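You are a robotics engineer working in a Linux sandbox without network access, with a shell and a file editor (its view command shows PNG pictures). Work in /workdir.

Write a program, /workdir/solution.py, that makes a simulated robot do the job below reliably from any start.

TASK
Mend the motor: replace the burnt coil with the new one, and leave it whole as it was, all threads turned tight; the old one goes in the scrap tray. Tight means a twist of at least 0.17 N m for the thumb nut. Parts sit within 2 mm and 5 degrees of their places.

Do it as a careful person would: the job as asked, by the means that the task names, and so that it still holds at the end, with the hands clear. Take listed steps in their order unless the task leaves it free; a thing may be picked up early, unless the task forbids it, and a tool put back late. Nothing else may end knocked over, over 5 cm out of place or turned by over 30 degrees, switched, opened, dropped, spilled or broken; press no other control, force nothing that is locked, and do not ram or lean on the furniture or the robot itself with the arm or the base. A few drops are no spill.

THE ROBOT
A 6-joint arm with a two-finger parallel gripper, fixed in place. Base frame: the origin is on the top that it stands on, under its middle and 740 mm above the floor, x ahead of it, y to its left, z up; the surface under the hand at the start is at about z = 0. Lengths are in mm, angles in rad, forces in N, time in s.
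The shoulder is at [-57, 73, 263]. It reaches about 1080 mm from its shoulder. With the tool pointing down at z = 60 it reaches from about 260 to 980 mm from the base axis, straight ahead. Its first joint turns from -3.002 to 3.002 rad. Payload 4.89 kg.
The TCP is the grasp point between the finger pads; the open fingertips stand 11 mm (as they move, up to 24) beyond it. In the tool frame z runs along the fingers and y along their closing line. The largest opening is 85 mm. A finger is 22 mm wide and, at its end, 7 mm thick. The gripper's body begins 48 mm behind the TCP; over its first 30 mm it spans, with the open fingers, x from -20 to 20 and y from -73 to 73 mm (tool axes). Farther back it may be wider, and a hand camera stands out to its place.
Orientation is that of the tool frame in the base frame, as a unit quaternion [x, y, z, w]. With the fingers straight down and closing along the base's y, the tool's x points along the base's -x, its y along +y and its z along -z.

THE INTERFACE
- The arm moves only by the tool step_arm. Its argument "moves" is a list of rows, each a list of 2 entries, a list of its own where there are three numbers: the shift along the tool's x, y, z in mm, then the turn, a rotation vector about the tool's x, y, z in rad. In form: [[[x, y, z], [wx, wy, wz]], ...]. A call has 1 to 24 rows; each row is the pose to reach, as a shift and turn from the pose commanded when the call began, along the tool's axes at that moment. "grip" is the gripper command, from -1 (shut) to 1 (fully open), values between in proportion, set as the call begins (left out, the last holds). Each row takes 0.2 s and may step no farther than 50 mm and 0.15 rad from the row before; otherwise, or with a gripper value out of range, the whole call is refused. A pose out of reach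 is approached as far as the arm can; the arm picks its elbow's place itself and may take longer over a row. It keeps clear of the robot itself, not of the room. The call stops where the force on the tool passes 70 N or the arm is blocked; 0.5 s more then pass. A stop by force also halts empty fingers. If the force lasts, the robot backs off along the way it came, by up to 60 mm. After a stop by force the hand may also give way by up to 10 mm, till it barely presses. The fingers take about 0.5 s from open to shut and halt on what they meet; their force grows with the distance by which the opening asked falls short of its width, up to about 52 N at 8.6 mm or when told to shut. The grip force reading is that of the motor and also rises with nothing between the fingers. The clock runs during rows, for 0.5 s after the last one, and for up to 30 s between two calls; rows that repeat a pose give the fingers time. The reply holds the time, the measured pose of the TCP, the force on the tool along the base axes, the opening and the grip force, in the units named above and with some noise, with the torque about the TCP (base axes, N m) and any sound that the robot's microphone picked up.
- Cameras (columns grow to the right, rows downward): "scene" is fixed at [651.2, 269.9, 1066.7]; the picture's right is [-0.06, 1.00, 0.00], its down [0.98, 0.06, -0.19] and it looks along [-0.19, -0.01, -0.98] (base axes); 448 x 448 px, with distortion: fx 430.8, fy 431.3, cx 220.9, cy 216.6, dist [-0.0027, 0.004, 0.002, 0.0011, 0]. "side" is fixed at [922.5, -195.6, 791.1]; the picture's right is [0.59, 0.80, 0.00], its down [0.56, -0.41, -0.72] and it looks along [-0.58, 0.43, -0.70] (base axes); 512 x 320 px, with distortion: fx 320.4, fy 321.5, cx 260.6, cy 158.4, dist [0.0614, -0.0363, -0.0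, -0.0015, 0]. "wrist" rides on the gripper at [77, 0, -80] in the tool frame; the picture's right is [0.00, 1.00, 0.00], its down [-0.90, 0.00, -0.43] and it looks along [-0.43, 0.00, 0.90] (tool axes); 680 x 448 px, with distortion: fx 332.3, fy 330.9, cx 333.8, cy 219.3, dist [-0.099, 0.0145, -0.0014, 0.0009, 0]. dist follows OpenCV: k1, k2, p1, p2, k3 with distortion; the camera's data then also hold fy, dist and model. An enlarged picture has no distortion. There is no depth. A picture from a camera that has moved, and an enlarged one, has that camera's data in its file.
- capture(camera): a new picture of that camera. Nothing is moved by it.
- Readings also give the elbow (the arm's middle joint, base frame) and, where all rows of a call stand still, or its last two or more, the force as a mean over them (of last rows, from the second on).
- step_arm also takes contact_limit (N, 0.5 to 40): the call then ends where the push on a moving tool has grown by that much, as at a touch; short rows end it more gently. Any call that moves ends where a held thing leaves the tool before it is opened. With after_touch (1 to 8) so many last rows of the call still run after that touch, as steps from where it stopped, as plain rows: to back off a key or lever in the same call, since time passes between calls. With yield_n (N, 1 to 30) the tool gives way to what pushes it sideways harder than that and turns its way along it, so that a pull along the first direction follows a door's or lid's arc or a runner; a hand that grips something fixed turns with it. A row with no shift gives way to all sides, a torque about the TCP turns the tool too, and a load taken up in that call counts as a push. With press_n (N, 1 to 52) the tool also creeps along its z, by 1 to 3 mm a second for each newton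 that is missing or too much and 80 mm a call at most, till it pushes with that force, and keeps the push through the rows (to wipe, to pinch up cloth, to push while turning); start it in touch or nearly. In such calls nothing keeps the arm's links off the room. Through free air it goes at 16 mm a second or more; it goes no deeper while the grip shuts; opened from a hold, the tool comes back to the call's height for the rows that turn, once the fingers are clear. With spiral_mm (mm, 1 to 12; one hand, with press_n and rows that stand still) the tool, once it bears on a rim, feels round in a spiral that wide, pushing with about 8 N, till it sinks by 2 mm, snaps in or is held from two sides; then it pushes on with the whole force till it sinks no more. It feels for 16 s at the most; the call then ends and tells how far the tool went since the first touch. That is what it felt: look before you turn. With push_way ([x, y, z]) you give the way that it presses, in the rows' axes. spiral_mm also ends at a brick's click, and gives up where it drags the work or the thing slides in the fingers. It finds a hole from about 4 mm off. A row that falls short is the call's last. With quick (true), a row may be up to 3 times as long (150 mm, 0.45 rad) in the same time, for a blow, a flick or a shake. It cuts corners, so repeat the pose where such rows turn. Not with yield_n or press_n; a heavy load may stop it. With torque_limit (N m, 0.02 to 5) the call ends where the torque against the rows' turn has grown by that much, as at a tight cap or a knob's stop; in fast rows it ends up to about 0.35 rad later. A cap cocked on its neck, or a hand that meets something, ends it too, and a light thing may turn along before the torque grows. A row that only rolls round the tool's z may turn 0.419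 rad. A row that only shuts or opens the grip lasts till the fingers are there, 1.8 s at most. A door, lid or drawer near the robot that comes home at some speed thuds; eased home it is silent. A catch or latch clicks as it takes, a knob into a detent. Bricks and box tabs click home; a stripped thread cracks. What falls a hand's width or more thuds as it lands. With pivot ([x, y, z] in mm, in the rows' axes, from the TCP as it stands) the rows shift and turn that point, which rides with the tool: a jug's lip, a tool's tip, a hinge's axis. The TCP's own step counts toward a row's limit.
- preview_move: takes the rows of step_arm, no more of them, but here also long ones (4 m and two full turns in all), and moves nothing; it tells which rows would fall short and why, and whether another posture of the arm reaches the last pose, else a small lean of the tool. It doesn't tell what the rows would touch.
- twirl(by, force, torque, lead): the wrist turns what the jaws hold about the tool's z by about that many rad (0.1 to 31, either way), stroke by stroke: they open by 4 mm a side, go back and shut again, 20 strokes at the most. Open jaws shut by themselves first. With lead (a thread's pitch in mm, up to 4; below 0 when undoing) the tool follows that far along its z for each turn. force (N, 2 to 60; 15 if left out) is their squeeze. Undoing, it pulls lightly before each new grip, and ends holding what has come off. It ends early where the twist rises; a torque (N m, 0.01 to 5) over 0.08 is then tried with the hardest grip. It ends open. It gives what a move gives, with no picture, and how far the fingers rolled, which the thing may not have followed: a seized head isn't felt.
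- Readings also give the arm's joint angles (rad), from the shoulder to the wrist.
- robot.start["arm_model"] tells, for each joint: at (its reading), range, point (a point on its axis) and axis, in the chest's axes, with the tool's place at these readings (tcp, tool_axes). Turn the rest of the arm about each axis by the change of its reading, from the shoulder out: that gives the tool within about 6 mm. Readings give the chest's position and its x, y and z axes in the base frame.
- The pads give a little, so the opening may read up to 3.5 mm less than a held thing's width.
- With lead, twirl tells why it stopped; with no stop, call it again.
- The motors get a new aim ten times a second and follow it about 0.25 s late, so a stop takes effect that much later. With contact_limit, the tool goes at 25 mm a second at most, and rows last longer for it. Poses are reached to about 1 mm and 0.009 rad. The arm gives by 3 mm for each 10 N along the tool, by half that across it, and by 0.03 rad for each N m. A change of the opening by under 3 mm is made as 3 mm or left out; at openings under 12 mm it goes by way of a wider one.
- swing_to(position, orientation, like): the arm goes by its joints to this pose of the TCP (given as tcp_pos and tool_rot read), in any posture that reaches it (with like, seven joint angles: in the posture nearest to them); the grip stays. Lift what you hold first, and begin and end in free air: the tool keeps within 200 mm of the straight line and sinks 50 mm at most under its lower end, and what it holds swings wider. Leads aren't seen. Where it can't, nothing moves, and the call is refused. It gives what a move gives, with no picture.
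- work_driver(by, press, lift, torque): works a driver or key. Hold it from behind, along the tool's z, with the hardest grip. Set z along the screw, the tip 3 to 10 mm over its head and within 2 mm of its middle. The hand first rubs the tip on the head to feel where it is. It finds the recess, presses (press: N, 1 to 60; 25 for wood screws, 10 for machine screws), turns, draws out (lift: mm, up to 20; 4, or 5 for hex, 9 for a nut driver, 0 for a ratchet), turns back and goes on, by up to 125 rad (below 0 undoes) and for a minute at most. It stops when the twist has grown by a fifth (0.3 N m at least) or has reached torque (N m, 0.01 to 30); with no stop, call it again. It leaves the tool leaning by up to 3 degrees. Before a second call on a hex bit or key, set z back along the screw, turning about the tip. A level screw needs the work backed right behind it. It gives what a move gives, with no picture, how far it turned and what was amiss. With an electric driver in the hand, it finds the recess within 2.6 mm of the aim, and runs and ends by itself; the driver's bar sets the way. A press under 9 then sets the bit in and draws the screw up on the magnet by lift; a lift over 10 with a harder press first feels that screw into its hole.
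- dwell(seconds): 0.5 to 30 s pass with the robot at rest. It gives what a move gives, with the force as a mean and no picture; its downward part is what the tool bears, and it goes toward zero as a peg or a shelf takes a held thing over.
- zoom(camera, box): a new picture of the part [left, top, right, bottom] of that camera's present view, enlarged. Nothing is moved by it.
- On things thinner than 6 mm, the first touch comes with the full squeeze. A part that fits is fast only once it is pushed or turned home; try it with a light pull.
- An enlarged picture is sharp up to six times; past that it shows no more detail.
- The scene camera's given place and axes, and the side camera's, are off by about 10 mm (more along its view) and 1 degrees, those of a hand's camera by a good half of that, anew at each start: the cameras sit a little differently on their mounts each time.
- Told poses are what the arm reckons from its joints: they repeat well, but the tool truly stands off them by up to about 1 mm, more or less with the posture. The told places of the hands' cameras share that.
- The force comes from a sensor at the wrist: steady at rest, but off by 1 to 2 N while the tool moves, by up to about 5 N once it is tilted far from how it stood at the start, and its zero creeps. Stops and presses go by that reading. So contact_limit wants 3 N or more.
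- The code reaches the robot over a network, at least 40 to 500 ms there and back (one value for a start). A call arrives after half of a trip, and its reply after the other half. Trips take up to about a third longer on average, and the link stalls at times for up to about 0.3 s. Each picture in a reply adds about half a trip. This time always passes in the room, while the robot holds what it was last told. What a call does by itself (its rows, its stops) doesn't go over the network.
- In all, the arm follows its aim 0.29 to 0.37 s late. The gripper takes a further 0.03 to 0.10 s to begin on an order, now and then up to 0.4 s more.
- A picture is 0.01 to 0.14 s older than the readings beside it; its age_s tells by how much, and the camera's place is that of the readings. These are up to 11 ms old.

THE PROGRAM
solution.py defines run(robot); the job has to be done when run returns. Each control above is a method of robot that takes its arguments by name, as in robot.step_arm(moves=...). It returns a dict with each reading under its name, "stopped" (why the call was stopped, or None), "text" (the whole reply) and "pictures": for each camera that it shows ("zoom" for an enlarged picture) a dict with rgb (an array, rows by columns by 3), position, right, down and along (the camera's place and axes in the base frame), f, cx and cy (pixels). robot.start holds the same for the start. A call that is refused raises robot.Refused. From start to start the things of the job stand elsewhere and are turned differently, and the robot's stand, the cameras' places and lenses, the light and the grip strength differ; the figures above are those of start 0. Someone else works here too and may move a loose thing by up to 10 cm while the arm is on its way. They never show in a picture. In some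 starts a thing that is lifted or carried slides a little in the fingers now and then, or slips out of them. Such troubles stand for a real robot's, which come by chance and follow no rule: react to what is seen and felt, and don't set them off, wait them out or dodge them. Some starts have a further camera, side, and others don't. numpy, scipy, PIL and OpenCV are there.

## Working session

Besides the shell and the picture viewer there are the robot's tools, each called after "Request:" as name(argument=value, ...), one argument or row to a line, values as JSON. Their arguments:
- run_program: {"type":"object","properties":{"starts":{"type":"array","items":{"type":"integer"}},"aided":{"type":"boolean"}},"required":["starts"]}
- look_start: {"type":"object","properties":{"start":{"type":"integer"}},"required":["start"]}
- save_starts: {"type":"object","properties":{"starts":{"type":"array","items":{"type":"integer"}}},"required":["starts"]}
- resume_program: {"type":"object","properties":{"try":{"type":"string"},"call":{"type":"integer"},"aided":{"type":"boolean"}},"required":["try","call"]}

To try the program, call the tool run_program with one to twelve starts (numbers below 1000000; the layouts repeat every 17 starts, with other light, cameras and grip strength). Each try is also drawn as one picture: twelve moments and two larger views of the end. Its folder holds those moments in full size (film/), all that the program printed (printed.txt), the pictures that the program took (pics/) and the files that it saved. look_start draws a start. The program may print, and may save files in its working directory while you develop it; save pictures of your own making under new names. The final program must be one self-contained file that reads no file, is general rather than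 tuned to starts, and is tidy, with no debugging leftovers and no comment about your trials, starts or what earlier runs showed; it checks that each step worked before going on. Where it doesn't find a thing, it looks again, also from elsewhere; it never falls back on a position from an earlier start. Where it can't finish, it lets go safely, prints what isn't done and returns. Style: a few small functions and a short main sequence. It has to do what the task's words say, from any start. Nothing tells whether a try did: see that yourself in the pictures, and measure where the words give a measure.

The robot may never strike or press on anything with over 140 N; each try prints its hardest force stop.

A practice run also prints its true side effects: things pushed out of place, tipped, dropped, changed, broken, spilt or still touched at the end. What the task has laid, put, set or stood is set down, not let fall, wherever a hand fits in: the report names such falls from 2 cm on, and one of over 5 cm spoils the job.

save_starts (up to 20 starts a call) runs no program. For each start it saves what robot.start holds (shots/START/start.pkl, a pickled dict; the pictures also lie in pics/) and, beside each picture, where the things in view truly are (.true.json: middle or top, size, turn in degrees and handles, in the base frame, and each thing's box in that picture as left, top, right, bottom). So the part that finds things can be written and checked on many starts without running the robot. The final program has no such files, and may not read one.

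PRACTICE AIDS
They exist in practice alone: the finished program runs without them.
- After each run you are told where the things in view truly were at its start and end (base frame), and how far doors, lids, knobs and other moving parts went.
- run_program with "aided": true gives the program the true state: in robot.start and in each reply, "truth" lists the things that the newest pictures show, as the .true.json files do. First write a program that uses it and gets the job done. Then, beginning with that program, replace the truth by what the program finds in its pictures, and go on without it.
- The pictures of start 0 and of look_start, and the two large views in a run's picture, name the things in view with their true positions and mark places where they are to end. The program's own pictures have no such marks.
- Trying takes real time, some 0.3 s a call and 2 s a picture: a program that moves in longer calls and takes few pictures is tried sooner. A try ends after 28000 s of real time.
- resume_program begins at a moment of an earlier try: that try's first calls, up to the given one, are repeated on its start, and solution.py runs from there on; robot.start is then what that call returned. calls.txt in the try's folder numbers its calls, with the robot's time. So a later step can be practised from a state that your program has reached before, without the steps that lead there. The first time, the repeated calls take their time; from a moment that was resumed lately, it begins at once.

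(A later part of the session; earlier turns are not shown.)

```bash
cd /workdir && ls && cat mk.sh && wc -l src/*.py && cat src/a_head.py src/f_job.py
```

```text
dev
final_v1.py
mk.sh
pics
runs
shots
solution.py
src
src_before_fix3
src_v1
src_v2
src_v3
start0
v
#!/bin/bash
cd /workdir; python3 -c "
import glob
open('solution.py','w').write('\n\n\n'.join(open(f).read().strip('\n') for f in sorted(glob.glob('src/[a-f]_*.py')))+'\n')"
[ "$1" = final ] || cat src/z_dev.py $1 >> solution.py
python3 -c "import runpy,os; os.chdir('/tmp'); runpy.run_path('/workdir/solution.py')"; wc -l solution.py; md5sum solution.py; date
   95 src/a_head.py
  174 src/b_parts.py
  228 src/c_vision.py
  127 src/d_arm.py
  306 src/e_hands.py
  314 src/f_job.py
   77 src/z_dev.py
 1321 total
"""Mend the fan motor: swap the burnt coil for the new one and put everything back.

Lengths are in mm, angles in rad, forces in N. A part's own frame has its origin
at the middle of its foot, with z up along its axis.
"""
from dataclasses import dataclass
from itertools import product
from typing import NamedTuple

import cv2
import numpy as np
from scipy.ndimage import map_coordinates, maximum_filter
from scipy.signal import fftconvolve
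from scipy.spatial import ConvexHull, cKDTree
from scipy.spatial.transform import Rotation

# ---------------------------------------------------------------- geometry

UP = np.array([0.0, 0.0, 1.0])
ZERO = np.zeros(3)


def turn(vector):
    return Rotation.from_rotvec(vector).as_matrix()


def rotvec(matrix):
    return Rotation.from_matrix(matrix).as_rotvec()


def wrap(angle, period=2 * np.pi):
    return (angle + period / 2) % period - period / 2


def heading(angle):
    return np.array([np.cos(angle), np.sin(angle), 0.0])


def bearing(vector):
    return np.arctan2(vector[1], vector[0])


def level(point, height=0.0):
    return np.array([point[0], point[1], height], float)


def apart(one, other):
    """Distance between two points, as seen from above."""
    return np.hypot(one[0] - other[0], one[1] - other[1])


def tool_axes(yaw, pitch=0.0, lean=0.0):
    """The tool pointing down, turned about the vertical, leant sideways and pitched about its closing line."""
    return turn(yaw * UP) @ turn([lean, 0, 0]) @ np.diag([-1.0, 1.0, -1.0]) @ turn([0, pitch, 0])


def tool_angles(axes, rough_yaw):
    """The yaw, pitch and lean of these tool axes."""
    yaw = rough_yaw + wrap(bearing(axes[:, 1]) - np.pi / 2 - rough_yaw)
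    return yaw, np.arctan2(axes[2, 0], -axes[2, 2]), np.arcsin(axes[2, 1])


class Pose(NamedTuple):
    pos: np.ndarray
    rot: np.ndarray

    def __call__(self, points):
        return self.pos + np.asarray(points, float) @ self.rot.T

    def __matmul__(self, other):
        return Pose(self(other.pos), self.rot @ other.rot)

    def inverse(self):
        return Pose(-self.pos @ self.rot, self.rot.T)

    def nudged(self, change):
        return Pose(self.pos + change[:3], turn(change[3:]) @ self.rot)

    @property
    def axis(self):
        return self.rot[:, 2]

    @property
    def tilt(self):
        return np.arccos(np.clip(self.rot[2, 2], -1, 1))

    @property
    def yaw(self):
        return bearing(self.rot[:, 0])


def upright(pos, yaw=0.0):
    return Pose(np.array(pos, float), turn(yaw * UP))


# ---------------------------------------------------------------- the job

LOOSE = 34.0                       # the opening at which the fingers turn freely between a nut and the shaft
FACET = np.pi / 4                  # the turn from one flat of a nut to the next
SNUG, TIGHT, FIRM = 0.07, 0.2, 0.42   # N m: a nut bears; it is tight, with a margin; it is turned no further
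TRIES = 8                          # how often a step is attempted


def locate_motor(bench):
    """Finds the motor by its propeller. Two opposite views cancel the error of the camera's mount."""
    arm, part = bench.arm, bench.propeller
    for shot, middle, half in bench.wide_views(part):
        for pose, score in sightings(part, [shot], level(middle, PROPELLER_SEAT), half, count=3)[:1]:
            if score < 0.4:
                continue
            shots = [bench.view(part, pose.pos, 300, yaw) for yaw in (np.pi / 2, -np.pi / 2)]
            seat = level(pose.pos, PROPELLER_SEAT)
            seen = [view for s in shots for view, _ in sightings(part, [s], seat, 40, count=1)] or [pose]
            pose = upright(level(np.mean([view.pos for view in seen], 0), PROPELLER_SEAT), seen[0].yaw)
            pose, score = fit(part, pose, shots, FLAT, (30, 22, 16, 12, 9, 6, 4, 3, 2, 2), calibrate=True)
            if score > 0.8:
                part.home, part.pose, part.mounted = pose, pose, True
                bench.motor = upright(level(pose.pos))
                return
            arm.mount[:] = 0
    raise Mishap("the motor was not found")


def measure_motor(bench):
    """Measures the motor, and the camera's mount with it, on the cover's holes and nuts."""
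    part, place = shut_cover(), level(bench.motor.pos, COVER_SEAT)
    shots = [bench.view(part, place + [0, side, 0], height, yaw) for side, height, yaw in
             ((-70, 270, 0.0), (70, 270, 0.0), (0, CLEAR, np.pi / 2), (0, CLEAR, -np.pi / 2))]
    pose, _ = best(fit(part, upright(place, yaw), shots[:2], FLAT) for yaw in np.arange(-6, 6) * np.pi / 12)
    pose, score = fit(part, upright(place, wrap(pose.yaw, np.pi)), shots, FLAT, (9, 6, 5, 4, 3, 2, 2), calibrate=True)
    if score < 0.7:
        raise Mishap("the motor's cover was not made out")
    motor = bench.motor = upright(level(pose.pos), pose.yaw)
    seats = {bench.cover: COVER_SEAT * UP, bench.old_coil: COIL_SEAT * UP, bench.new_coil: COIL_SEAT * UP,
             bench.nuts[0]: (-STUD, 0, NUT_SEAT), bench.nuts[1]: (STUD, 0, NUT_SEAT)}
    for part, seat in seats.items():
        part.home = motor @ upright(seat)
        if part is not bench.new_coil:
            part.pose, part.mounted = part.home, True
    bench.propeller.home = upright(motor(PROPELLER_SEAT * UP), bench.propeller.home.yaw)


def straddle(bench, part, foot, skew=0.0):
    """Brings the open fingers down round a part on the motor whose foot is at this height."""
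    arm, pos, yaw = bench.arm, level(part.home.pos, foot + part.grip.height), bench.motor.yaw + skew
    arm.travel(pos + 30 * UP, yaw, opening=part.grip.width + PLAY)
    bench.descend(part, pos, yaw)


def is_fast(arm):
    """Tries the gripped part with a light pull; one that is loose stays lifted."""
    start = arm.aim.pos
    held = arm.move(start + 6 * UP, stride=1, contact_limit=5)
    if held:
        arm.move(start)
    return held


def stroke(arm, nut, angle):
    """Takes a new grip on a nut and turns it by this angle; tells whether it met resistance."""
    if abs(arm.wrist + angle) > WRIST_END + 0.01:
        arm.jaws(LOOSE)
        arm.roll(-np.copysign(WRIST_END, angle) - arm.wrist)
    arm.shut(nut)
    if angle > 0:
        return arm.roll(angle, screw=True, torque_limit=0.15)
    return arm.roll(angle, screw=arm.aim.pos[2] < THREAD_TOP + nut.grip.height, torque_limit=0.7)


def unscrew(arm, nut):
    for _ in range(14):
        stroke(arm, nut, -2 * WRIST_END)
        if arm.aim.pos[2] > THREAD_TOP + nut.grip.height - 0.6 and not is_fast(arm):
            return
    raise Mishap("a thumb nut does not come off")


def take(bench, part):
    """Gets a part into the fingers, off its shaft or stud or from where it lies."""
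    arm, pose = bench.arm, part.pose if part.mounted else bench.find(part)
    if apart(pose.pos, part.home.pos) > 5 or pose.tilt > 0.15:
        return bench.pick_up(part, pose)
    straddle(bench, part, pose.pos[2])
    if part in bench.nuts:
        unscrew(arm, part)
        pose = upright(arm.pose.pos - part.grip.height * UP)
    bench.close_on(part, pose, part.grip)
    part.mounted = False
    arm.rise(bench.height_for((STUD_TOP if part in bench.nuts else SHAFT_TOP) + 12, 0), stride=6)


def fetch(bench, part):
    """Gets a part into the fingers in line with the tool, standing it up first if need be."""
    for _ in range(5):
        take(bench, part)
        if abs(bench.slant) < 0.1:
            return
        bench.park()
    raise Mishap(f"the {part.name} could not be stood up")


def remove(bench, part):
    bench.map_table()
    take(bench, part)
    bench.park()


def is_scrapped(bench):
    inside = bench.find(bench.tray).inverse()(bench.old_coil.middle(bench.find(bench.old_coil)))
    return abs(inside[0]) < 55 and abs(inside[1]) < 40 and inside[2] < 38


def scrap_old_coil(bench):
    coil = bench.old_coil
    if not coil.mounted and is_scrapped(bench):
        return
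    place = level(bench.find(bench.tray).pos, TRAY_FLOOR)
    fetch(bench, coil)
    bench.carry(place, 0.0)
    bench.set_down(place, 0.0, 0.0)
    if not is_scrapped(bench):
        raise Mishap("the burnt coil is not in the scrap tray")


def insert(bench, part, top, seat):
    """Fetches a part and lowers it over the shaft or stud that ends at the height top, till its foot is at seat."""
    arm, home = bench.arm, part.home
    bench.map_table()
    fetch(bench, part)
    yaw = home.yaw
    if part.period:
        yaw = wrap(yaw - Pose(ZERO, tool_axes(0) @ arm.hold.rot).yaw)
        yaw = yaw if abs(yaw) < 1.8 else wrap(yaw, part.period)
    pitch = -bench.slant if abs(bench.slant) > 0.02 else 0.0
    bench.carry(home.pos, yaw)
    arm.move(bench.tool_for(level(home.pos, top + 10), yaw, pitch), yaw, pitch)
    foot = home.pos
    for _ in range(4):
        arm.move(bench.tool_for(level(foot, seat - 2), yaw, pitch), yaw, pitch, stride=2, contact_limit=6)
        if (arm.pose @ arm.hold).pos[2] < seat + 2:
            return
        arm.step([STILL] * 3, press_n=6, spiral_mm=4)
        foot = (arm.pose @ arm.hold).pos
    if foot[2] > seat + 4.5:
        raise Mishap(f"the {part.name} does not go into its place")


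def confirm_seated(bench, part):
    """Lets go of a part on the motor and sees that it sits in its place."""
    home = part.home
    bench.arm.let_go()
    pose = bench.examine(part, home) or bench.examine(part, home, np.pi / 2)
    if not pose or apart(pose.pos, home.pos) > 2.5 or pose.pos[2] > home.pos[2] + 3 or pose.tilt > 0.08:
        part.pose = pose or part.pose
        raise Mishap(f"the {part.name} does not sit in its place")
    part.pose, part.mounted = home, True


def refit(bench, part):
    insert(bench, part, SHAFT_TOP, part.home.pos[2])
    confirm_seated(bench, part)


def fit_nut(bench, nut):
    """Starts a nut on its stud and runs it down to just short of the cover."""
    arm = bench.arm
    if nut.mounted:
        return
    insert(bench, nut, STUD_TOP, THREAD_TOP)
    arm.load, nut.pose = None, upright(level(nut.home.pos, THREAD_TOP))
    first = WRIST_END - arm.wrist
    arm.roll(first, screw=True)
    arm.jaws(LOOSE)
    arm.move(level(nut.home.pos, THREAD_TOP + nut.grip.height - 0.4))
    stroke(arm, nut, 2 * WRIST_END)
    if not is_fast(arm):
        arm.jaws(LOOSE)
        raise Mishap("a thumb nut has not taken its thread")
    nut.pose, nut.mounted = nut.home, True
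    for angle in np.full(5, (34 - first - 2 * WRIST_END) / 5):
        if stroke(arm, nut, angle):
            break
    arm.jaws(LOOSE)
    arm.roll(-arm.wrist)


def run_down(bench, nut):
    """Turns a nut on till it bears on the cover."""
    straddle(bench, nut, NUT_SEAT)
    for _ in range(4):
        if "torque asked for" in str(bench.arm.twirl(by=16, lead=PITCH, force=25, torque=SNUG)["stopped"]):
            return
    raise Mishap("a thumb nut does not come down")


def tighten(bench, nut, goal):
    """Turns a nut on by small steps till the wrist feels this twist, or the fingers begin to ride off its flats.
    Single readings flutter, so the twist is a mean. Tells that twist, and how far the nut turned."""
    arm = bench.arm
    straddle(bench, nut, NUT_SEAT, wrap(nut.pose.yaw - bench.motor.yaw, FACET))
    zero, first, readings = arm.reply["ft_torque"][2], arm.yaw, []
    arm.shut(nut)
    narrowest, flats = arm.width, arm.yaw
    for count in range(80):
        arm.step([(ZERO, 0.025 * UP)] * 2)
        readings.append(arm.reply["ft_torque"][2] - zero)
        twist = np.mean(readings[-8:])
        if arm.width < narrowest + 0.2:
            narrowest, flats = min(narrowest, arm.width), arm.yaw
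        if count > 3 and twist > (TIGHT if arm.width > narrowest + 0.6 else goal):
            break
    arm.jaws(LOOSE)
    nut.pose = upright(nut.home.pos, flats)
    return twist, first - flats


def tighten_nuts(bench):
    """A nut that comes down alone tips the cover, so both are eased again and then tightened by turns.
    Each takes some of the other's load, so that goes on till neither gives any more."""
    for nut, ease in zip(bench.nuts, (0.8, 0.5)):
        run_down(bench, nut)
        stroke(bench.arm, nut, -ease)
        bench.arm.jaws(LOOSE)
    for goal in (2 * SNUG, TIGHT, *[FIRM] * 8):
        twists, turns = zip(*[tighten(bench, nut, goal) for nut in bench.nuts])
        if goal == FIRM and min(twists) > TIGHT and max(turns) < 0.15:
            return
    if min(twists) < TIGHT:
        raise Mishap("the thumb nuts do not come tight")


def press_home(bench, part):
    """Presses on top of a part with the shut fingers, ever harder; tells whether it snapped in."""
    arm, top = bench.arm, level(part.home.pos, part.home.pos[2] + part.height + fingertip(0))
    arm.rise(top[2] + 12)
    arm.jaws(0)
    arm.move(top - 3 * UP, stride=1.5, contact_limit=4)
    for force in (25, 38, 52):
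        arm.step([STILL] * 8, press_n=force)
        snapped = "snap" in arm.reply["text"]
        if snapped:
            break
    arm.rise(top[2] + 15)
    return snapped


def fit_propeller(bench):
    arm, part = bench.arm, bench.propeller
    insert(bench, part, SHAFT_TOP, PROPELLER_SEAT + 1.5)
    arm.let_go()
    if not press_home(bench, part):
        straddle(bench, part, PROPELLER_SEAT)
        arm.shut(part)
        if not is_fast(arm):
            raise Mishap("the propeller has not snapped onto the shaft")
    confirm_seated(bench, part)


def tidy_up(bench):
    """After a mishap: backs out, and sets down whatever is still held."""
    arm = bench.arm
    if arm.load:
        if apart(arm.pose.pos, bench.motor.pos) < 70:
            arm.rise(bench.height_for(SHAFT_TOP + 12, arm.pitch), stride=6)
        bench.park()
    else:
        arm.jaws(max(arm.width + 10, LOOSE))
        arm.step([(-back * UP, ZERO) for back in (10, 20, 30, 40, 40)])
        arm.move(level(arm.aim.pos, max(arm.aim.pos[2], CLEAR)), arm.yaw, stride=20)


def attempt(bench, step, *args):
    """Does a step, and again after a mishap; tells whether it got done."""
    for count in range(TRIES):
        try:
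            if count:
                tidy_up(bench)
            step(bench, *args)
            return True
        except (Mishap, bench.arm.robot.Refused) as mishap:
            print(f"Trouble: {mishap}.")
    return False


def plan(bench):
    return [("finding the motor", locate_motor),
            ("taking off the propeller", remove, bench.propeller),
            ("measuring the motor", measure_motor),
            *[("taking off a thumb nut", remove, nut) for nut in bench.nuts],
            ("taking off the cover", remove, bench.cover),
            ("scrapping the burnt coil", scrap_old_coil),
            ("fitting the new coil", refit, bench.new_coil),
            ("fitting the cover", refit, bench.cover),
            *[("fitting a thumb nut", fit_nut, nut) for nut in bench.nuts],
            ("tightening the thumb nuts", tighten_nuts),
            ("fitting the propeller", fit_propeller),
            ("checking the scrap tray", scrap_old_coil)]


def run(robot):
    bench = Bench(robot)
    steps = plan(bench)
    while steps and attempt(bench, *steps[0][1:]):
        steps.pop(0)
    if steps:
        attempt(bench, tidy_up)
        print("Not done: " + "; ".join(step[0] for step in steps) + ".")
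    else:
        print("The motor is mended.")
```

```bash
cd /workdir && cat src/d_arm.py src/e_hands.py src/z_dev.py; cat dev/x9_base.py dev/x12.py dev/x8_base.py
```

```text
# ---------------------------------------------------------------- the arm

STILL = (ZERO, ZERO)
WRIST_END = 2.8   # how far the last joint is turned either way
CLEAR = 185.0     # at this height the empty hand passes over the whole motor,
HIGH = 285.0      # and at this one over everything on the table
APPROACH = 45.0   # the last stretch to a part, along the tool
GIVE = 0.3        # mm by which the arm gives along the tool for each newton


class Mishap(Exception):
    """Something went wrong that another attempt may put right."""


class Arm:
    def __init__(self, robot):
        self.robot = robot
        self.mount = np.zeros(6)   # the error of the wrist camera's told pose
        self.load = None           # the part in the fingers
        self.hold = None           # and its pose in the tool's frame
        self.read(robot.start)
        self.aim = self.pose
        self.picture = robot.start["pictures"]["wrist"]
        self.camera = self.pose.inverse() @ camera_pose(self.picture)

    def read(self, reply):
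        self.reply = reply
        self.pose = Pose(np.array(reply["tcp_pos"], float), Rotation.from_quat(reply["tool_rot"]).as_matrix())
        self.width, self.wrist = reply["width"], reply["joint angles"][-1]
        self.yaw, self.pitch, _ = tool_angles(self.pose.rot, reply["joint angles"][0] - self.wrist)

    def step(self, rows, opening=None, **options):
        """One call. Keeps track of the commanded pose and of the load; tells whether it ended early."""
        if opening is not None:
            options["grip"] = float(np.clip(opening / 42.5 - 1, -1, 1))
        self.read(self.robot.step_arm(moves=np.array(rows, float).tolist(), **options))
        aim = self.aim @ Pose(rows[-1][0], turn(rows[-1][1]))
        error = np.r_[self.pose.pos - aim.pos, rotvec(self.pose.rot @ aim.rot.T)]
        stopped = bool(self.reply["stopped"]) or np.linalg.norm(error[:3]) > 8 or np.linalg.norm(error[3:5]) > 0.1
        self.aim = self.pose if stopped else aim.nudged(0.15 * error)
        if "press_n" in options:
            self.aim = self.pose.nudged(np.r_[0, 0, -GIVE * max(0.0, self.reply["ft_force"][2]), ZERO])
        if self.load and (self.width < self.load.grip.width - 6 or "left the tool" in str(self.reply["stopped"])):
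            part, self.load = self.load, None
            part.pose = upright(level(self.pose.pos), (self.pose @ self.hold).yaw)
            raise Mishap(f"the {part.name} slipped out of the fingers")
        return stopped

    def row_to(self, pos, *angles):
        row = self.aim.inverse() @ Pose(pos, tool_axes(*angles))
        return row.pos, rotvec(row.rot)

    def move(self, pos, yaw=None, pitch=0.0, stride=40.0, **options):
        """A straight move. With a contact_limit it tells whether it touched; without, it has to arrive."""
        here = np.r_[self.aim.pos, tool_angles(self.aim.rot, self.yaw)]
        goal = np.r_[pos, self.yaw if yaw is None else yaw, pitch, 0.0]
        count = int(max(np.linalg.norm((goal - here)[:3]) / stride, np.linalg.norm((goal - here)[3:]) / 0.13)) + 1
        way = [*np.linspace(here, goal, count + 1)[1:], goal]
        for stretch in np.array_split(way, len(way) // 23 + 1):
            if self.step([self.row_to(p[:3], *p[3:]) for p in stretch], **options):
                if "contact_limit" not in options:
                    raise Mishap("the arm was stopped on its way")
                return True
        return False

    def rise(self, height, **options):
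        """Straight up to this height, if the tool is below it."""
        if self.aim.pos[2] < height - 1:
            return self.move(level(self.aim.pos, height), self.yaw, self.pitch, **options)

    def travel(self, pos, yaw, pitch=0.0, over=CLEAR, **options):
        """Up to the height over, across, and down to pos."""
        if apart(pos, self.aim.pos) > 10 or abs(yaw - self.yaw) + abs(pitch - self.pitch) > 0.1:
            self.rise(over)
            self.move(level(pos, max(over, pos[2])), yaw, pitch, **options)
        if np.linalg.norm(pos - self.aim.pos) > 0.5:
            self.move(pos, yaw, pitch, **options)

    def roll(self, angle, screw=False, stride=0.4, **options):
        """Turns about the tool's axis, clockwise as seen from above; with screw it follows the thread."""
        sink = PITCH / (2 * np.pi) * screw
        turns = np.linspace(0, angle, int(abs(angle) / stride) + 2)[1:]
        return any(self.step([(a * sink * UP, a * UP) for a in stretch - (stretch[0] - turns[0])], **options)
                   for stretch in np.array_split(turns, len(turns) // 25 + 1))

    def jaws(self, opening):
        self.step([STILL], opening=opening)

    def shut(self, part, grip=None):
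        self.jaws(0)
        if abs(self.width - (grip or part.grip).width) > 4:
            raise Mishap(f"the fingers missed the {part.name}")

    def twirl(self, **options):
        self.read(self.robot.twirl(**options))
        self.aim = self.pose
        return self.reply

    def let_go(self):
        if self.load:
            self.load.pose, self.load = self.pose @ self.hold, None
        self.jaws(self.width + 18)

    def reaches(self, pos, yaw, pitch):
        """Whether the tool can come down to this pose along its axis, and go straight up from it."""
        back = pos - APPROACH * tool_axes(yaw, pitch)[:, 2]
        rows = [self.row_to(level(back, CLEAR), (self.yaw + yaw) / 2, 0.0)]
        rows += [self.row_to(point, yaw, pitch) for point in (level(back, CLEAR), back, pos, level(pos, CLEAR))]
        return "fall short" not in self.robot.preview_move(moves=np.array(rows).tolist())["text"]

    def look(self, screens=(), at=None, zoom=1.0):
        """A wrist picture; with zoom, one enlarged about the point at."""
        if zoom > 1:
            seen, size = (self.pose @ self.camera).inverse()(at), np.array(self.picture["rgb"].shape[1::-1])
            middle = seen[:2] / seen[2] * self.picture["f"] + [self.picture["cx"], self.picture["cy"]]
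            corner = np.clip(middle - size / zoom / 2, 0, size - size / zoom)
            frame = np.r_[corner, corner + size / zoom].astype(int).tolist()
            picture = self.robot.zoom(camera="wrist", box=frame)["pictures"]["zoom"]
        else:
            picture = self.robot.capture(camera="wrist")["pictures"]["wrist"]
        return Shot(picture, self.mount, [(self.pose, finger_solids(self.width)), *screens], zoom)

    def hover(self, place, height, yaw=0.0):
        """Takes the open hand to over place, or as near to that as the arm goes with ease."""
        reach = np.clip(apart(place, ZERO), 320 + height / 5, 960 - height / 2.5)
        yaw = np.clip(yaw, bearing(place) - 2.3, bearing(place) + 2.3)
        self.travel(reach * heading(bearing(place)) + height * UP, yaw, over=min(height, HIGH), opening=85)
# ---------------------------------------------------------------- finding, taking and setting down

# Places from which the wrist camera sees the table: x, y, height, yaw.
LOOKOUTS = [(500, 120, 400, np.pi / 2), (500, -100, 400, np.pi / 2), (700, 150, 340, 0.0),
            (460, 100, 380, 0.0), (500, 0, 400, -np.pi / 2), (450, 300, 400, np.pi / 2)]
PITCH_RANGE = (-0.55, 1.0)   # the camera limits it one way, the gripper's body the other
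STEEPEST = 1.3               # the most that the tool is pitched to stand a part up
PLAY = 8.0                   # by how much the fingers open wider than the part that they go round
SURE = 0.6                   # the score from which a fit is trusted


def hand_points(opening):
    """Points over the fingers, the gripper's body and the camera, in the tool's frame."""
    tip, inner = fingertip(opening), opening / 2
    fingers = [(x, side * y, z) for x in (-11, 0, 11) for side in (-1, 1)
               for z, outer in ((tip, 7), (tip - 10, 9), (tip - 20, 12), (tip - 35, 24), (-48, 31), (-75, 31))
               for y in (inner, inner + outer / 2, inner + outer)]
    palm = [(x, y, -48) for x in (-20, 0, 20) for y in np.arange(-40, 41, 10)]
    camera = [(x, y, z) for x in (50, 65, 80, 95) for y in (-24, -8, 8, 24) for z in (-66, -100)]
    body = [radius * heading(a) + z * UP for a in np.arange(12) * np.pi / 6
            for radius, z in ((40, -80), (42, -120), (45, -160))]
    return np.array(fingers + palm + camera + body, float)


def wrist_points(tool):
    """The middles of the wrist's joints, each of which takes up some 65 mm all round."""
    last = tool(-242 * UP)
    across = heading(bearing(last) - np.arcsin(94 / max(apart(last, ZERO), 94)) + np.pi / 2)
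    link = np.cross(across, tool.axis)
    middle = last + 100 * link / np.linalg.norm(link)
    return np.array([last, middle, middle - 127 * across])


def table_gap(tool, opening):
    """How near hand and wrist come to the table; the fingertips may go low."""
    hand = hand_points(opening)
    return min(tool(hand[hand[:, 2] < -20])[:, 2].min(), wrist_points(tool)[:, 2].min() - 100)


class Bench:
    """What is known of the things on the table, and the skills that need it."""

    def __init__(self, robot):
        self.arm = Arm(robot)
        self.propeller, self.cover, self.nuts = propeller(), cover(), [thumb_nut(), thumb_nut()]
        self.old_coil, self.new_coil, self.tray = burnt_coil(), new_coil(), scrap_tray()
        self.parts = [self.propeller, self.cover, *self.nuts, self.old_coil, self.new_coil, self.tray]
        self.motor, self.fixtures = None, motor_solids() + backdrop_solids()
        self.table = None    # the latest map of the bare table
        self.blocked = []    # grasps at which the hand met something unseen

    def things(self, but):
        """The motor and the parts whose place is known, each as its pose and its solids."""
        known = [(p.pose, p.solids) for p in self.parts if p.pose and p not in (but, self.tray)]
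        return known + [(self.motor, self.fixtures)] if self.motor else []

    # -- finding

    def view(self, part, place, height, yaw=0.0, **framing):
        """A picture from over place, or from as near to it as keeps the arm off the walls."""
        rear, left = self.motor.pos[:2] + (-130, 170) if self.motor else (0, 300)
        self.arm.hover((max(place[0], rear), min(place[1], left)), height, yaw)
        return self.arm.look(self.things(but=part), **framing)

    def wide_views(self, part):
        """Pictures in which to seek a part, each with the middle and reach of the search."""
        if part.pose:
            for yaw in (0.0, np.pi / 2, -np.pi / 2):
                yield self.view(part, part.pose.pos, 340, yaw), level(self.arm.pose.pos), 300
        for x, y, height, yaw in LOOKOUTS:
            yield self.view(part, (x, y), height, yaw), level((x, y)) + 50 * heading(yaw), 420

    def floor(self, part, place):
        """The height of what would bear the part at this place."""
        if part.home and apart(place, part.home.pos) < 5:
            return part.home.pos[2]
        for under, half, height in ((self.motor, (75, 50), BASE_TOP), (self.tray.pose, (72, 57), TRAY_FLOOR)):
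            if under and part is not self.tray and all(abs(under.inverse()(place)[:2]) < half):
                return height
        return 0.0

    def is_twin(self, part, pose):
        """Whether this is where the part's twin is."""
        return any(other is not part and other.name == part.name and other.pose
                   and apart(other.pose(8 * UP), pose(8 * UP)) < 15 for other in self.parts)

    def identify(self, part, guess, shots):
        """The part's pose, if these pictures show it at about the guess."""
        middle = part.middle(guess)
        found = [settle(part, guess, shots, WIDE)]
        if found[0][1] < 0.85:
            for height in {self.floor(part, middle), 10 * round(max(0.0, part.lowest(guess)) / 10)}:
                found += sightings(part, shots, level(middle, height), 25, count=2)
        for pose, score in sorted(found, key=lambda pair: -pair[1])[:3]:
            leaning, better = fit(part, pose, shots, FREE)
            pose, score = (leaning, better) if better > score + 0.2 else (pose, score)
            above = part.lowest(pose) - self.floor(part, part.middle(pose))
            is_new = part is self.old_coil and fit(self.new_coil, pose, shots, RAISED)[1] > SURE
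            if score > SURE and above > -5 and not is_new and not self.is_twin(part, pose):
                return fit(part, pose.nudged(np.r_[-above * UP, ZERO]), shots, FLAT, (3, 2))[0] if above < 3 else pose

    def examine(self, part, guess, yaw=0.0):
        """The part's pose from two enlarged pictures, if it is at about the guess."""
        middle = part.middle(guess)
        shots = [self.view(part, middle + side * heading(yaw + np.pi / 2), HIGH + max(0.0, middle[2] - 20) / 2, yaw,
                           at=middle, zoom=130 / (part.size + 30)) for side in (90, -70)]
        return self.identify(part, guess, shots)

    def leads(self, part):
        """Poses worth a close look, each with the yaw from which it was seen."""
        if part.pose:
            yield part.pose, 0.0
        for shot, middle, half in self.wide_views(part):
            found = sightings(part, [shot], middle, half)
            if part.home and part.pose:
                for height in (BASE_TOP, part.home.pos[2]):
                    found += sightings(part, [shot], level(self.motor.pos, height), 70, count=3)
            found = [pair for pair in found if pair[1] > SURE - 0.1 and not self.is_twin(part, pair[0])]
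            yield from [(pose, self.arm.yaw) for pose, _ in sorted(found, key=lambda pair: -pair[1])[:2]]

    def find(self, part):
        for guess, yaw in self.leads(part):
            pose = self.examine(part, guess, yaw)
            if pose:
                part.pose = part.as_before(pose)
                return part.pose
        raise Mishap(f"the {part.name} was not found")

    # -- room

    def clearance(self, tool, opening, but):
        """How near hand and wrist come to the table, the motor or a part other than but."""
        hand, joints = tool(hand_points(opening)), wrist_points(tool)
        gaps = [table_gap(tool, opening)]
        for pose, solids in self.things(but):
            gaps += [min(solid.gap(pose.inverse()(hand)), solid.gap(pose.inverse()(joints)) - 65) for solid in solids]
        return min(gaps)

    def over_clutter(self, tool, opening):
        """Whether the back of the hand hangs low over anything but bare table."""
        hand = tool(hand_points(opening))
        low = hand[(hand[:, 2] < 55) & (apart(hand.T, tool.pos) > 40)]
        return bool((self.table.room(low) < 10).any())

    def map_table(self):
        side = self.motor.pos + [30, -150, 0]
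        self.arm.hover(side, 340)
        self.table = TableMap(self.arm.look(), side + [100, 0, 0])

    def free_spots(self, part):
        """Places to stand a part on, best first: near the motor, in easy reach and with room all round."""
        points = self.table.points
        room, to_motor, to_base = self.table.room(points), apart(points.T, self.motor.pos), apart(points.T, ZERO)
< truncated lines 281-349 >
...tle."""
        arm, grip = self.arm, part.grip if pose.tilt < 0.8 else part.belly
        pos, yaw, pitch = self.best_grasp(part, pose, grip)
        arm.travel(pos - APPROACH * tool_axes(yaw, pitch)[:, 2], yaw, pitch, opening=grip.width + PLAY)
        seen, score = fit(part, pose, [arm.look(self.things(but=part))], FLAT, WIDE[2:])
        shift = seen(grip.waist * UP) - pose(grip.waist * UP)
        if score < SURE - 0.15 or np.linalg.norm(shift) > 5:
            raise Mishap(f"the {part.name} is not where it was")
        short = self.descend(part, pos + shift, yaw, pitch)
        self.close_on(part, seen.nudged(np.r_[short[2] * UP, ZERO]), grip)
        arm.rise(pos[2] + 12, stride=5)
        if part.lowest(pose) < 2:
            self.table.clear(part.middle(pose), part.size + 15)

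    @property
    def slant(self):
        """The angle between the held part's axis and the tool's, about the closing line."""
        axis = self.arm.hold.axis
        return np.arctan2(-axis[0], -axis[2])

    # -- setting down

    def tool_for(self, foot, yaw, pitch):
        """The TCP that puts the held part's foot at this place."""
        return foot - tool_axes(yaw, pitch) @ self.arm.hold.pos

    def height_for(self, lowest, pitch):
        """The TCP's height that puts the lowest point of the held part at this height."""
        return lowest - (self.arm.hold(self.arm.load.corners) @ tool_axes(0, pitch).T)[:, 2].min()

    def carry(self, place, yaw, pitch=0.0):
        """Takes the held part to over place: low over the table, and high only where the way leads past the motor."""
        arm, last = self.arm, 0
        way = np.linspace(arm.aim.pos, self.tool_for(place, yaw, pitch), 30)
        near = [apart(point, self.motor.pos) < arm.load.size + 90 for point in way]
        pitches = np.linspace(min(arm.pitch, pitch, 0.0), max(arm.pitch, pitch, 0.0), 7)
        for stop in [k for k in range(3, 26) if not near[k] and (near[k - 1] or near[k + 1])] + [29]:
            lowest = SHAFT_TOP + 12 if any(near[last:stop + 1]) else 50
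            height, last = max(self.height_for(lowest, p) for p in pitches), stop
            if abs(arm.pitch) > 0.1:
                arm.travel(level(arm.aim.pos, height), arm.yaw, over=height)
            arm.travel(level(way[stop], height), yaw, over=height)
        arm.travel(arm.aim.pos, yaw, pitch, over=0)

    def set_down(self, place, yaw, pitch):
        """Lowers the held part from over place till it rests there, and draws the open fingers back.
        A part that still leans sinks onto its foot as they go."""
        arm, part = self.arm, self.arm.load
        pos = level(self.tool_for(place, yaw, pitch), self.height_for(place[2], pitch))
        if arm.aim.pos[2] > pos[2] + 60:
            arm.move(pos + 55 * UP, yaw, pitch)
        if not arm.move(pos + 10 * UP, yaw, pitch, stride=5, contact_limit=6):
            arm.move(pos - 12 * UP, yaw, pitch, stride=1.5, contact_limit=4)
        if arm.pose.pos[2] > pos[2] + 12:
            self.blocked.append((pos, yaw))
            raise Mishap(f"something is in the way of the {part.name}")
        arm.let_go()
        arm.move(arm.aim.pos - self.retreat(part, pitch) * arm.aim.axis, yaw, pitch, stride=10)

    @staticmethod
    def retreat(part, pitch):
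        return APPROACH + (1.3 * part.size if pitch > 0.5 else 0.0)

    def has_room(self, spot, yaw, pitch):
        """Whether the held part fits on this spot, and the hand can set it down there and draw back."""
        arm, part, opening = self.arm, self.arm.load, min(85, self.arm.width + 18)
        tool = Pose(level(self.tool_for(spot, yaw, pitch), self.height_for(0, pitch)), tool_axes(yaw, pitch))
        corners = (tool @ arm.hold)(part.corners)
        if table_gap(tool, opening) < 9 or self.table.room(corners).min() < 10 or self.over_clutter(tool, opening):
            return False
        gaps = [solid.gap(pose.inverse()(corners)) for pose, solids in self.things(but=part) for solid in solids]
        gaps += [self.clearance(tool @ upright(-back * UP), opening, part) for back in (0, self.retreat(part, pitch))]
        return min(gaps) > 9 and arm.reaches(tool.pos, yaw, pitch)

    def park(self):
        """Sets the held part down on a free spot, as upright as the tool can turn it."""
        part, upmost = self.arm.load, np.clip(-self.slant, PITCH_RANGE[0], STEEPEST)
        pitches = np.linspace(upmost, 0.0, int(abs(upmost) / 0.05) + 1)
        for pitch, spot, yaw in product(pitches, self.free_spots(part), (0.0, -0.8, 0.8, -1.57, 1.57)):
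            if self.has_room(spot, yaw, pitch):
                self.carry(spot, yaw, pitch)
                return self.set_down(spot, yaw, pitch)
        raise Mishap(f"there is no free spot for the {part.name}")




# ================= development hooks =================
import pickle, time, functools
np.set_printoptions(suppress=True, precision=2, linewidth=200)
_log = open('log.txt', 'w', buffering=1)
_state = {'t': 0.0, 'calls': 0, 'truth': [], 'bench': None}
def _say(*a): print('%6.1f #%d' % (_state['t'], _state['calls']), *a, file=_log)
_print = print
def print(*a, **k):
    if not k: _say('PRINT', *a)
    _print(*a, **k)
def _show(p): return 'None' if p is None else '%s tilt %.1f yaw %.1f' % (p.pos, np.degrees(p.tilt), np.degrees(p.yaw))
class _Robot:
    def __init__(s, r): s._r = r; s.start = r.start; s.Refused = r.Refused
    def __getattr__(s, name):
        f = getattr(s._r, name)
        def g(**k):
            _state['calls'] += 1
            assert _state['t'] < _state.get('limit', 2000) and _state['calls'] < 3000, 'watchdog'
            r = f(**k)
            _state['t'] = r.get('t', _state['t'])
            if name == 'step_arm':
                heard = [l for l in r['text'].split('\n') if 'heard' in l or 'spiral' in l or 'felt' in l or 'sank' in l]
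                _say('   step', len(k['moves']), {a: (round(b, 2) if isinstance(b, float) else b) for a, b in k.items() if a != 'moves'}, r['tcp_pos'], 'j6', r['joint angles'][-1], 'F', r['ft_force'], 'Tz', r['ft_torque'][2], 'w', r['width'], (r['stopped'] or '')[:70], heard or '')
            if name == 'twirl':
                _say('  twirl', k, r['tcp_pos'], r.get('fingers rolled'), r['stopped'], [l for l in r['text'].split('\n') if 'heard' in l] or '')
            if name in ('capture', 'zoom'):
                _state['truth'] = r.get('truth', []); _state['pic'] = r['pictures']['wrist' if name == 'capture' else 'zoom']
            return r
        return g
def _truth(name):
    return ' | '.join('%s tilt %s yaw %s z %s' % (t.get('centre'), t.get('tilt'), t.get('yaw'), t.get('foot_top_z')) for t in _state['truth'] if name.split()[-1] in t['name'] and (name.split()[-1] != 'coil' or name in t['name']))
_shots = []
_look = Arm.look
def _look2(self, screens=(), **k):
    s = _look(self, screens, **k); s.call = _state['calls']
    names = {id(p.solids): p.name for p in _state['bench'].parts}
    _shots.append(dict(call=s.call, screens=[(tuple(q), names.get(id(so), 'motor')) for q, so in screens], at=k.get('at'), cam={k: v for k, v in _state['pic'].items() if k != 'rgb'}, tool=tuple(self.pose), width=self.width, mount=self.mount.copy(), truth=_state['truth'], load=self.load and self.load.name, hold=self.load and tuple(self.hold)))
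    return s
Arm.look = _look2
_sightings = sightings
def sightings(part, shots, *a, **k):
    r = _sightings(part, shots, *a, **k)
    _say('  sight', part.name, [s.call for s in shots], '; '.join('%s %.2f' % (_show(p), s) for p, s in r[:3]))
    return r
_fit = fit
def fit(*a, **k):
    r = _fit(*a, **k); _state['score'] = r[1]
    if k.get('calibrate'): _say('  calib', _show(r[0]), round(r[1], 2), a[2][0].mount[:3], np.degrees(a[2][0].mount[3:]))
    return r
def _wrap(owner, name, post):
    f = owner[name] if isinstance(owner, dict) else getattr(owner, name)
    @functools.wraps(f)
    def g(*a, **k):
        r = f(*a, **k); post(r, *a); return r
    if isinstance(owner, dict): owner[name] = g
    else: setattr(owner, name, g)
_wrap(Bench, 'examine', lambda r, b, part, *a: _say(' examine', part.name, _show(r), 'mid', r and part.middle(r), 'TRUE', _truth(part.name)))
_wrap(Bench, 'best_grasp', lambda r, b, part, pose, grip: _say(' grasp', part.name, r[0], np.degrees(r[1:])))
_wrap(globals(), 'tighten', lambda r, b, n, g: _say(' tighten', n.home.pos[0].round(), g, np.round(r, 2), 'j6', b.arm.wrist))
_wrap(Bench, 'descend', lambda r, b, *a: r.any() and _say(' descend short', r))
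_wrap(Bench, 'set_down', lambda r, b, place, yaw, pitch: _say(' set', place, np.degrees([yaw, pitch])))
_attempt = attempt
def attempt(bench, step, *args):
    _state['bench'] = bench
    _say('STEP', step.__name__, *[getattr(a, 'name', '') for a in args])
    try: return _attempt(bench, step, *args)
    finally: pickle.dump(_shots, open('shots.pkl', 'wb'))
_run = run
def run(robot):
    try: _run(_Robot(robot))
    except Exception as e:
        import traceback; _say('CRASH', traceback.format_exc()); _print('CRASH', repr(e)[:150]); return
    if _state['bench'] and 'truth' in robot.start:
        arm = _state['bench'].arm; arm.look()
        for n in ('propeller', 'nut', 'cover', 'new coil', 'rotor'): _say('END', n, _truth(n))


_state['limit'] = 4000
def _things(bench):
    arm = bench.arm
    arm.rise(CLEAR); arm.roll(-arm.wrist); bench.view(bench.cover, bench.motor.pos, 230)
    for nut in bench.nuts:
        for t in _state['truth']:
            if t['name'] == 'thumb nut' and abs(t['centre'][0] - nut.home.pos[0]) < 10: nut.true_yaw = t['yaw']
    return ' '.join('%s %s:%s/%s' % (t['name'][-5:], t['centre'], t['yaw'], t['tilt']) for t in _state['truth'] if t['name'] in ('thumb nut', 'motor cover', 'new coil'))
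def _curve(bench, nut, angle, limit=0.45, step=0.025, opening=0, reads=3):
    arm = bench.arm
    yaw = wrap(np.radians(nut.true_yaw + 22.5), np.pi / 4)
    pos = level(nut.home.pos, NUT_SEAT + nut.grip.height)
    arm.travel(pos + 30 * UP, yaw, opening=32)
    bench.descend(nut, pos, yaw)
    arm.step([STILL] * 3); zero = arm.reply["ft_torque"][2]
    arm.jaws(opening); out = []; peak = 0; gf = arm.reply['gripper_force']
    for k in range(int(abs(angle) / step) + 1):
        if k: arm.step([(ZERO, np.sign(angle) * step * UP)] * 2)
        ts = []
        for _ in range(reads):
            arm.step([STILL] * 2); ts.append(arm.reply["ft_torque"][2] - zero)
        out.append('%.0f%s' % (100 * np.mean(ts), "'" if arm.width > 23.6 else '')); peak = max(peak, max(np.sign(angle) * np.array(ts)))
        if np.sign(angle) * np.mean(ts) > limit: break
    arm.jaws(LOOSE)
    print('CURVE', nut.home.pos[0].round(), angle, 'gf', gf, 'peak %.2f' % peak, ' '.join(out), '\n      ', _things(bench))


_state['limit'] = 4000
def _things(bench):
    arm = bench.arm
    arm.rise(CLEAR); arm.roll(-arm.wrist); bench.view(bench.cover, bench.motor.pos, 230)
    for nut in bench.nuts:
        for t in _state['truth']:
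            if t['name'] == 'thumb nut' and abs(t['centre'][0] - nut.home.pos[0]) < 10: nut.true_yaw = t['yaw']
    return ' '.join('%s %s:%s/%s' % (t['name'][-5:], t['centre'], t['yaw'], t['tilt']) for t in _state['truth'] if t['name'] in ('thumb nut', 'motor cover', 'new coil'))
def _curve(bench, nut, angle, limit=0.45, step=0.025, opening=0, reads=3):
    arm = bench.arm
    yaw = wrap(np.radians(nut.true_yaw + 22.5), np.pi / 4)
    pos = level(nut.home.pos, NUT_SEAT + nut.grip.height)
    arm.travel(pos + 30 * UP, yaw, opening=32)
    bench.descend(nut, pos, yaw)
    arm.step([STILL] * 3); zero = arm.reply["ft_torque"][2]
    arm.jaws(opening); out = []; peak = 0; gf = arm.reply['gripper_force']
    for k in range(int(abs(angle) / step) + 1):
        if k: arm.step([(ZERO, np.sign(angle) * step * UP)] * 2)
        ts = []
        for _ in range(reads):
            arm.step([STILL] * 2); ts.append(arm.reply["ft_torque"][2] - zero)
        out.append('%.0f%s' % (100 * np.mean(ts), "'" if arm.width > 23.6 else '')); peak = max(peak, max(np.sign(angle) * np.array(ts)))
        if np.sign(angle) * np.mean(ts) > limit: break
    arm.jaws(LOOSE)
    print('CURVE', nut.home.pos[0].round(), angle, 'gf', gf, 'peak %.2f' % peak, ' '.join(out), '|', _things(bench)[-110:])
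_tighten = tighten
_rounds = []
def tighten(bench, nut, goal):
    r = _tighten(bench, nut, goal); _rounds.append('%.2f/%.2f' % r); return r
def _experiment(bench):
    print('rounds', ' '.join(_rounds))
    bench.arm.robot.dwell(seconds=30)
    attempt(bench, remove, bench.propeller)
    _things(bench)
    nuts = bench.nuts if int(bench.arm.robot.start['pictures']['wrist']['rgb'].sum()) % 3 else bench.nuts[::-1]
    for nut in nuts: _curve(bench, nut, -0.2, limit=9, step=0.04, reads=8)
_plan = plan
def plan(bench): return _plan(bench) + [('x', _experiment)]


_state['limit'] = 4000
def _things(bench):
    arm = bench.arm
    arm.rise(CLEAR); arm.roll(-arm.wrist); bench.view(bench.cover, bench.motor.pos, 230)
    for nut in bench.nuts:
        for t in _state['truth']:
            if t['name'] == 'thumb nut' and abs(t['centre'][0] - nut.home.pos[0]) < 10: nut.true_yaw = t['yaw']
    return ' '.join('%s %s:%s/%s' % (t['name'][-5:], t['centre'], t['yaw'], t['tilt']) for t in _state['truth'] if t['name'] in ('thumb nut', 'motor cover', 'new coil'))
def _curve(bench, nut, angle, limit=0.45, step=0.025, opening=0, reads=3):
    arm = bench.arm
    yaw = wrap(np.radians(nut.true_yaw + 22.5), np.pi / 4)
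    pos = level(nut.home.pos, NUT_SEAT + nut.grip.height)
    arm.travel(pos + 30 * UP, yaw, opening=32)
    bench.descend(nut, pos, yaw)
    arm.step([STILL] * 3); zero = arm.reply["ft_torque"][2]
    arm.jaws(opening); out = []
    for k in range(int(abs(angle) / step) + 1):
        if k: arm.step([(ZERO, np.sign(angle) * step * UP)] * 2)
        ts = []
        for _ in range(reads):
            arm.step([STILL] * 2); ts.append(arm.reply["ft_torque"][2] - zero)
        out.append('%s%s' % ('/'.join('%.0f' % (100 * t) for t in ts), "'" if arm.width > 23.6 else ''))
        if np.sign(angle) * np.mean(ts) > limit: break
    arm.jaws(LOOSE)
    print('CURVE', nut.home.pos[0].round(), angle, ' '.join(out), '\n      ', _things(bench))
def _restore(bench):
    motor = bench.motor = upright(np.array([_MX, _MY, 0.0]))
    for part, seat in {bench.cover: COVER_SEAT * UP, bench.new_coil: COIL_SEAT * UP, bench.propeller: PROPELLER_SEAT * UP,
                       bench.nuts[0]: (-STUD, 0, NUT_SEAT), bench.nuts[1]: (STUD, 0, NUT_SEAT)}.items(): part.home = motor @ upright(seat)
    for part in (bench.cover, *bench.nuts): part.pose, part.mounted = part.home, True
    print('before', _things(bench))
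def plan(bench): return [('r', _restore), ('x', _experiment)]
_run2 = run
def run(robot):
    robot.start = dict(robot.capture(camera='wrist'), **{k: v for k, v in robot.start.items() if k != 'pictures'})
    _run2(robot)
_MX, _MY = 351.3, 200.0
```

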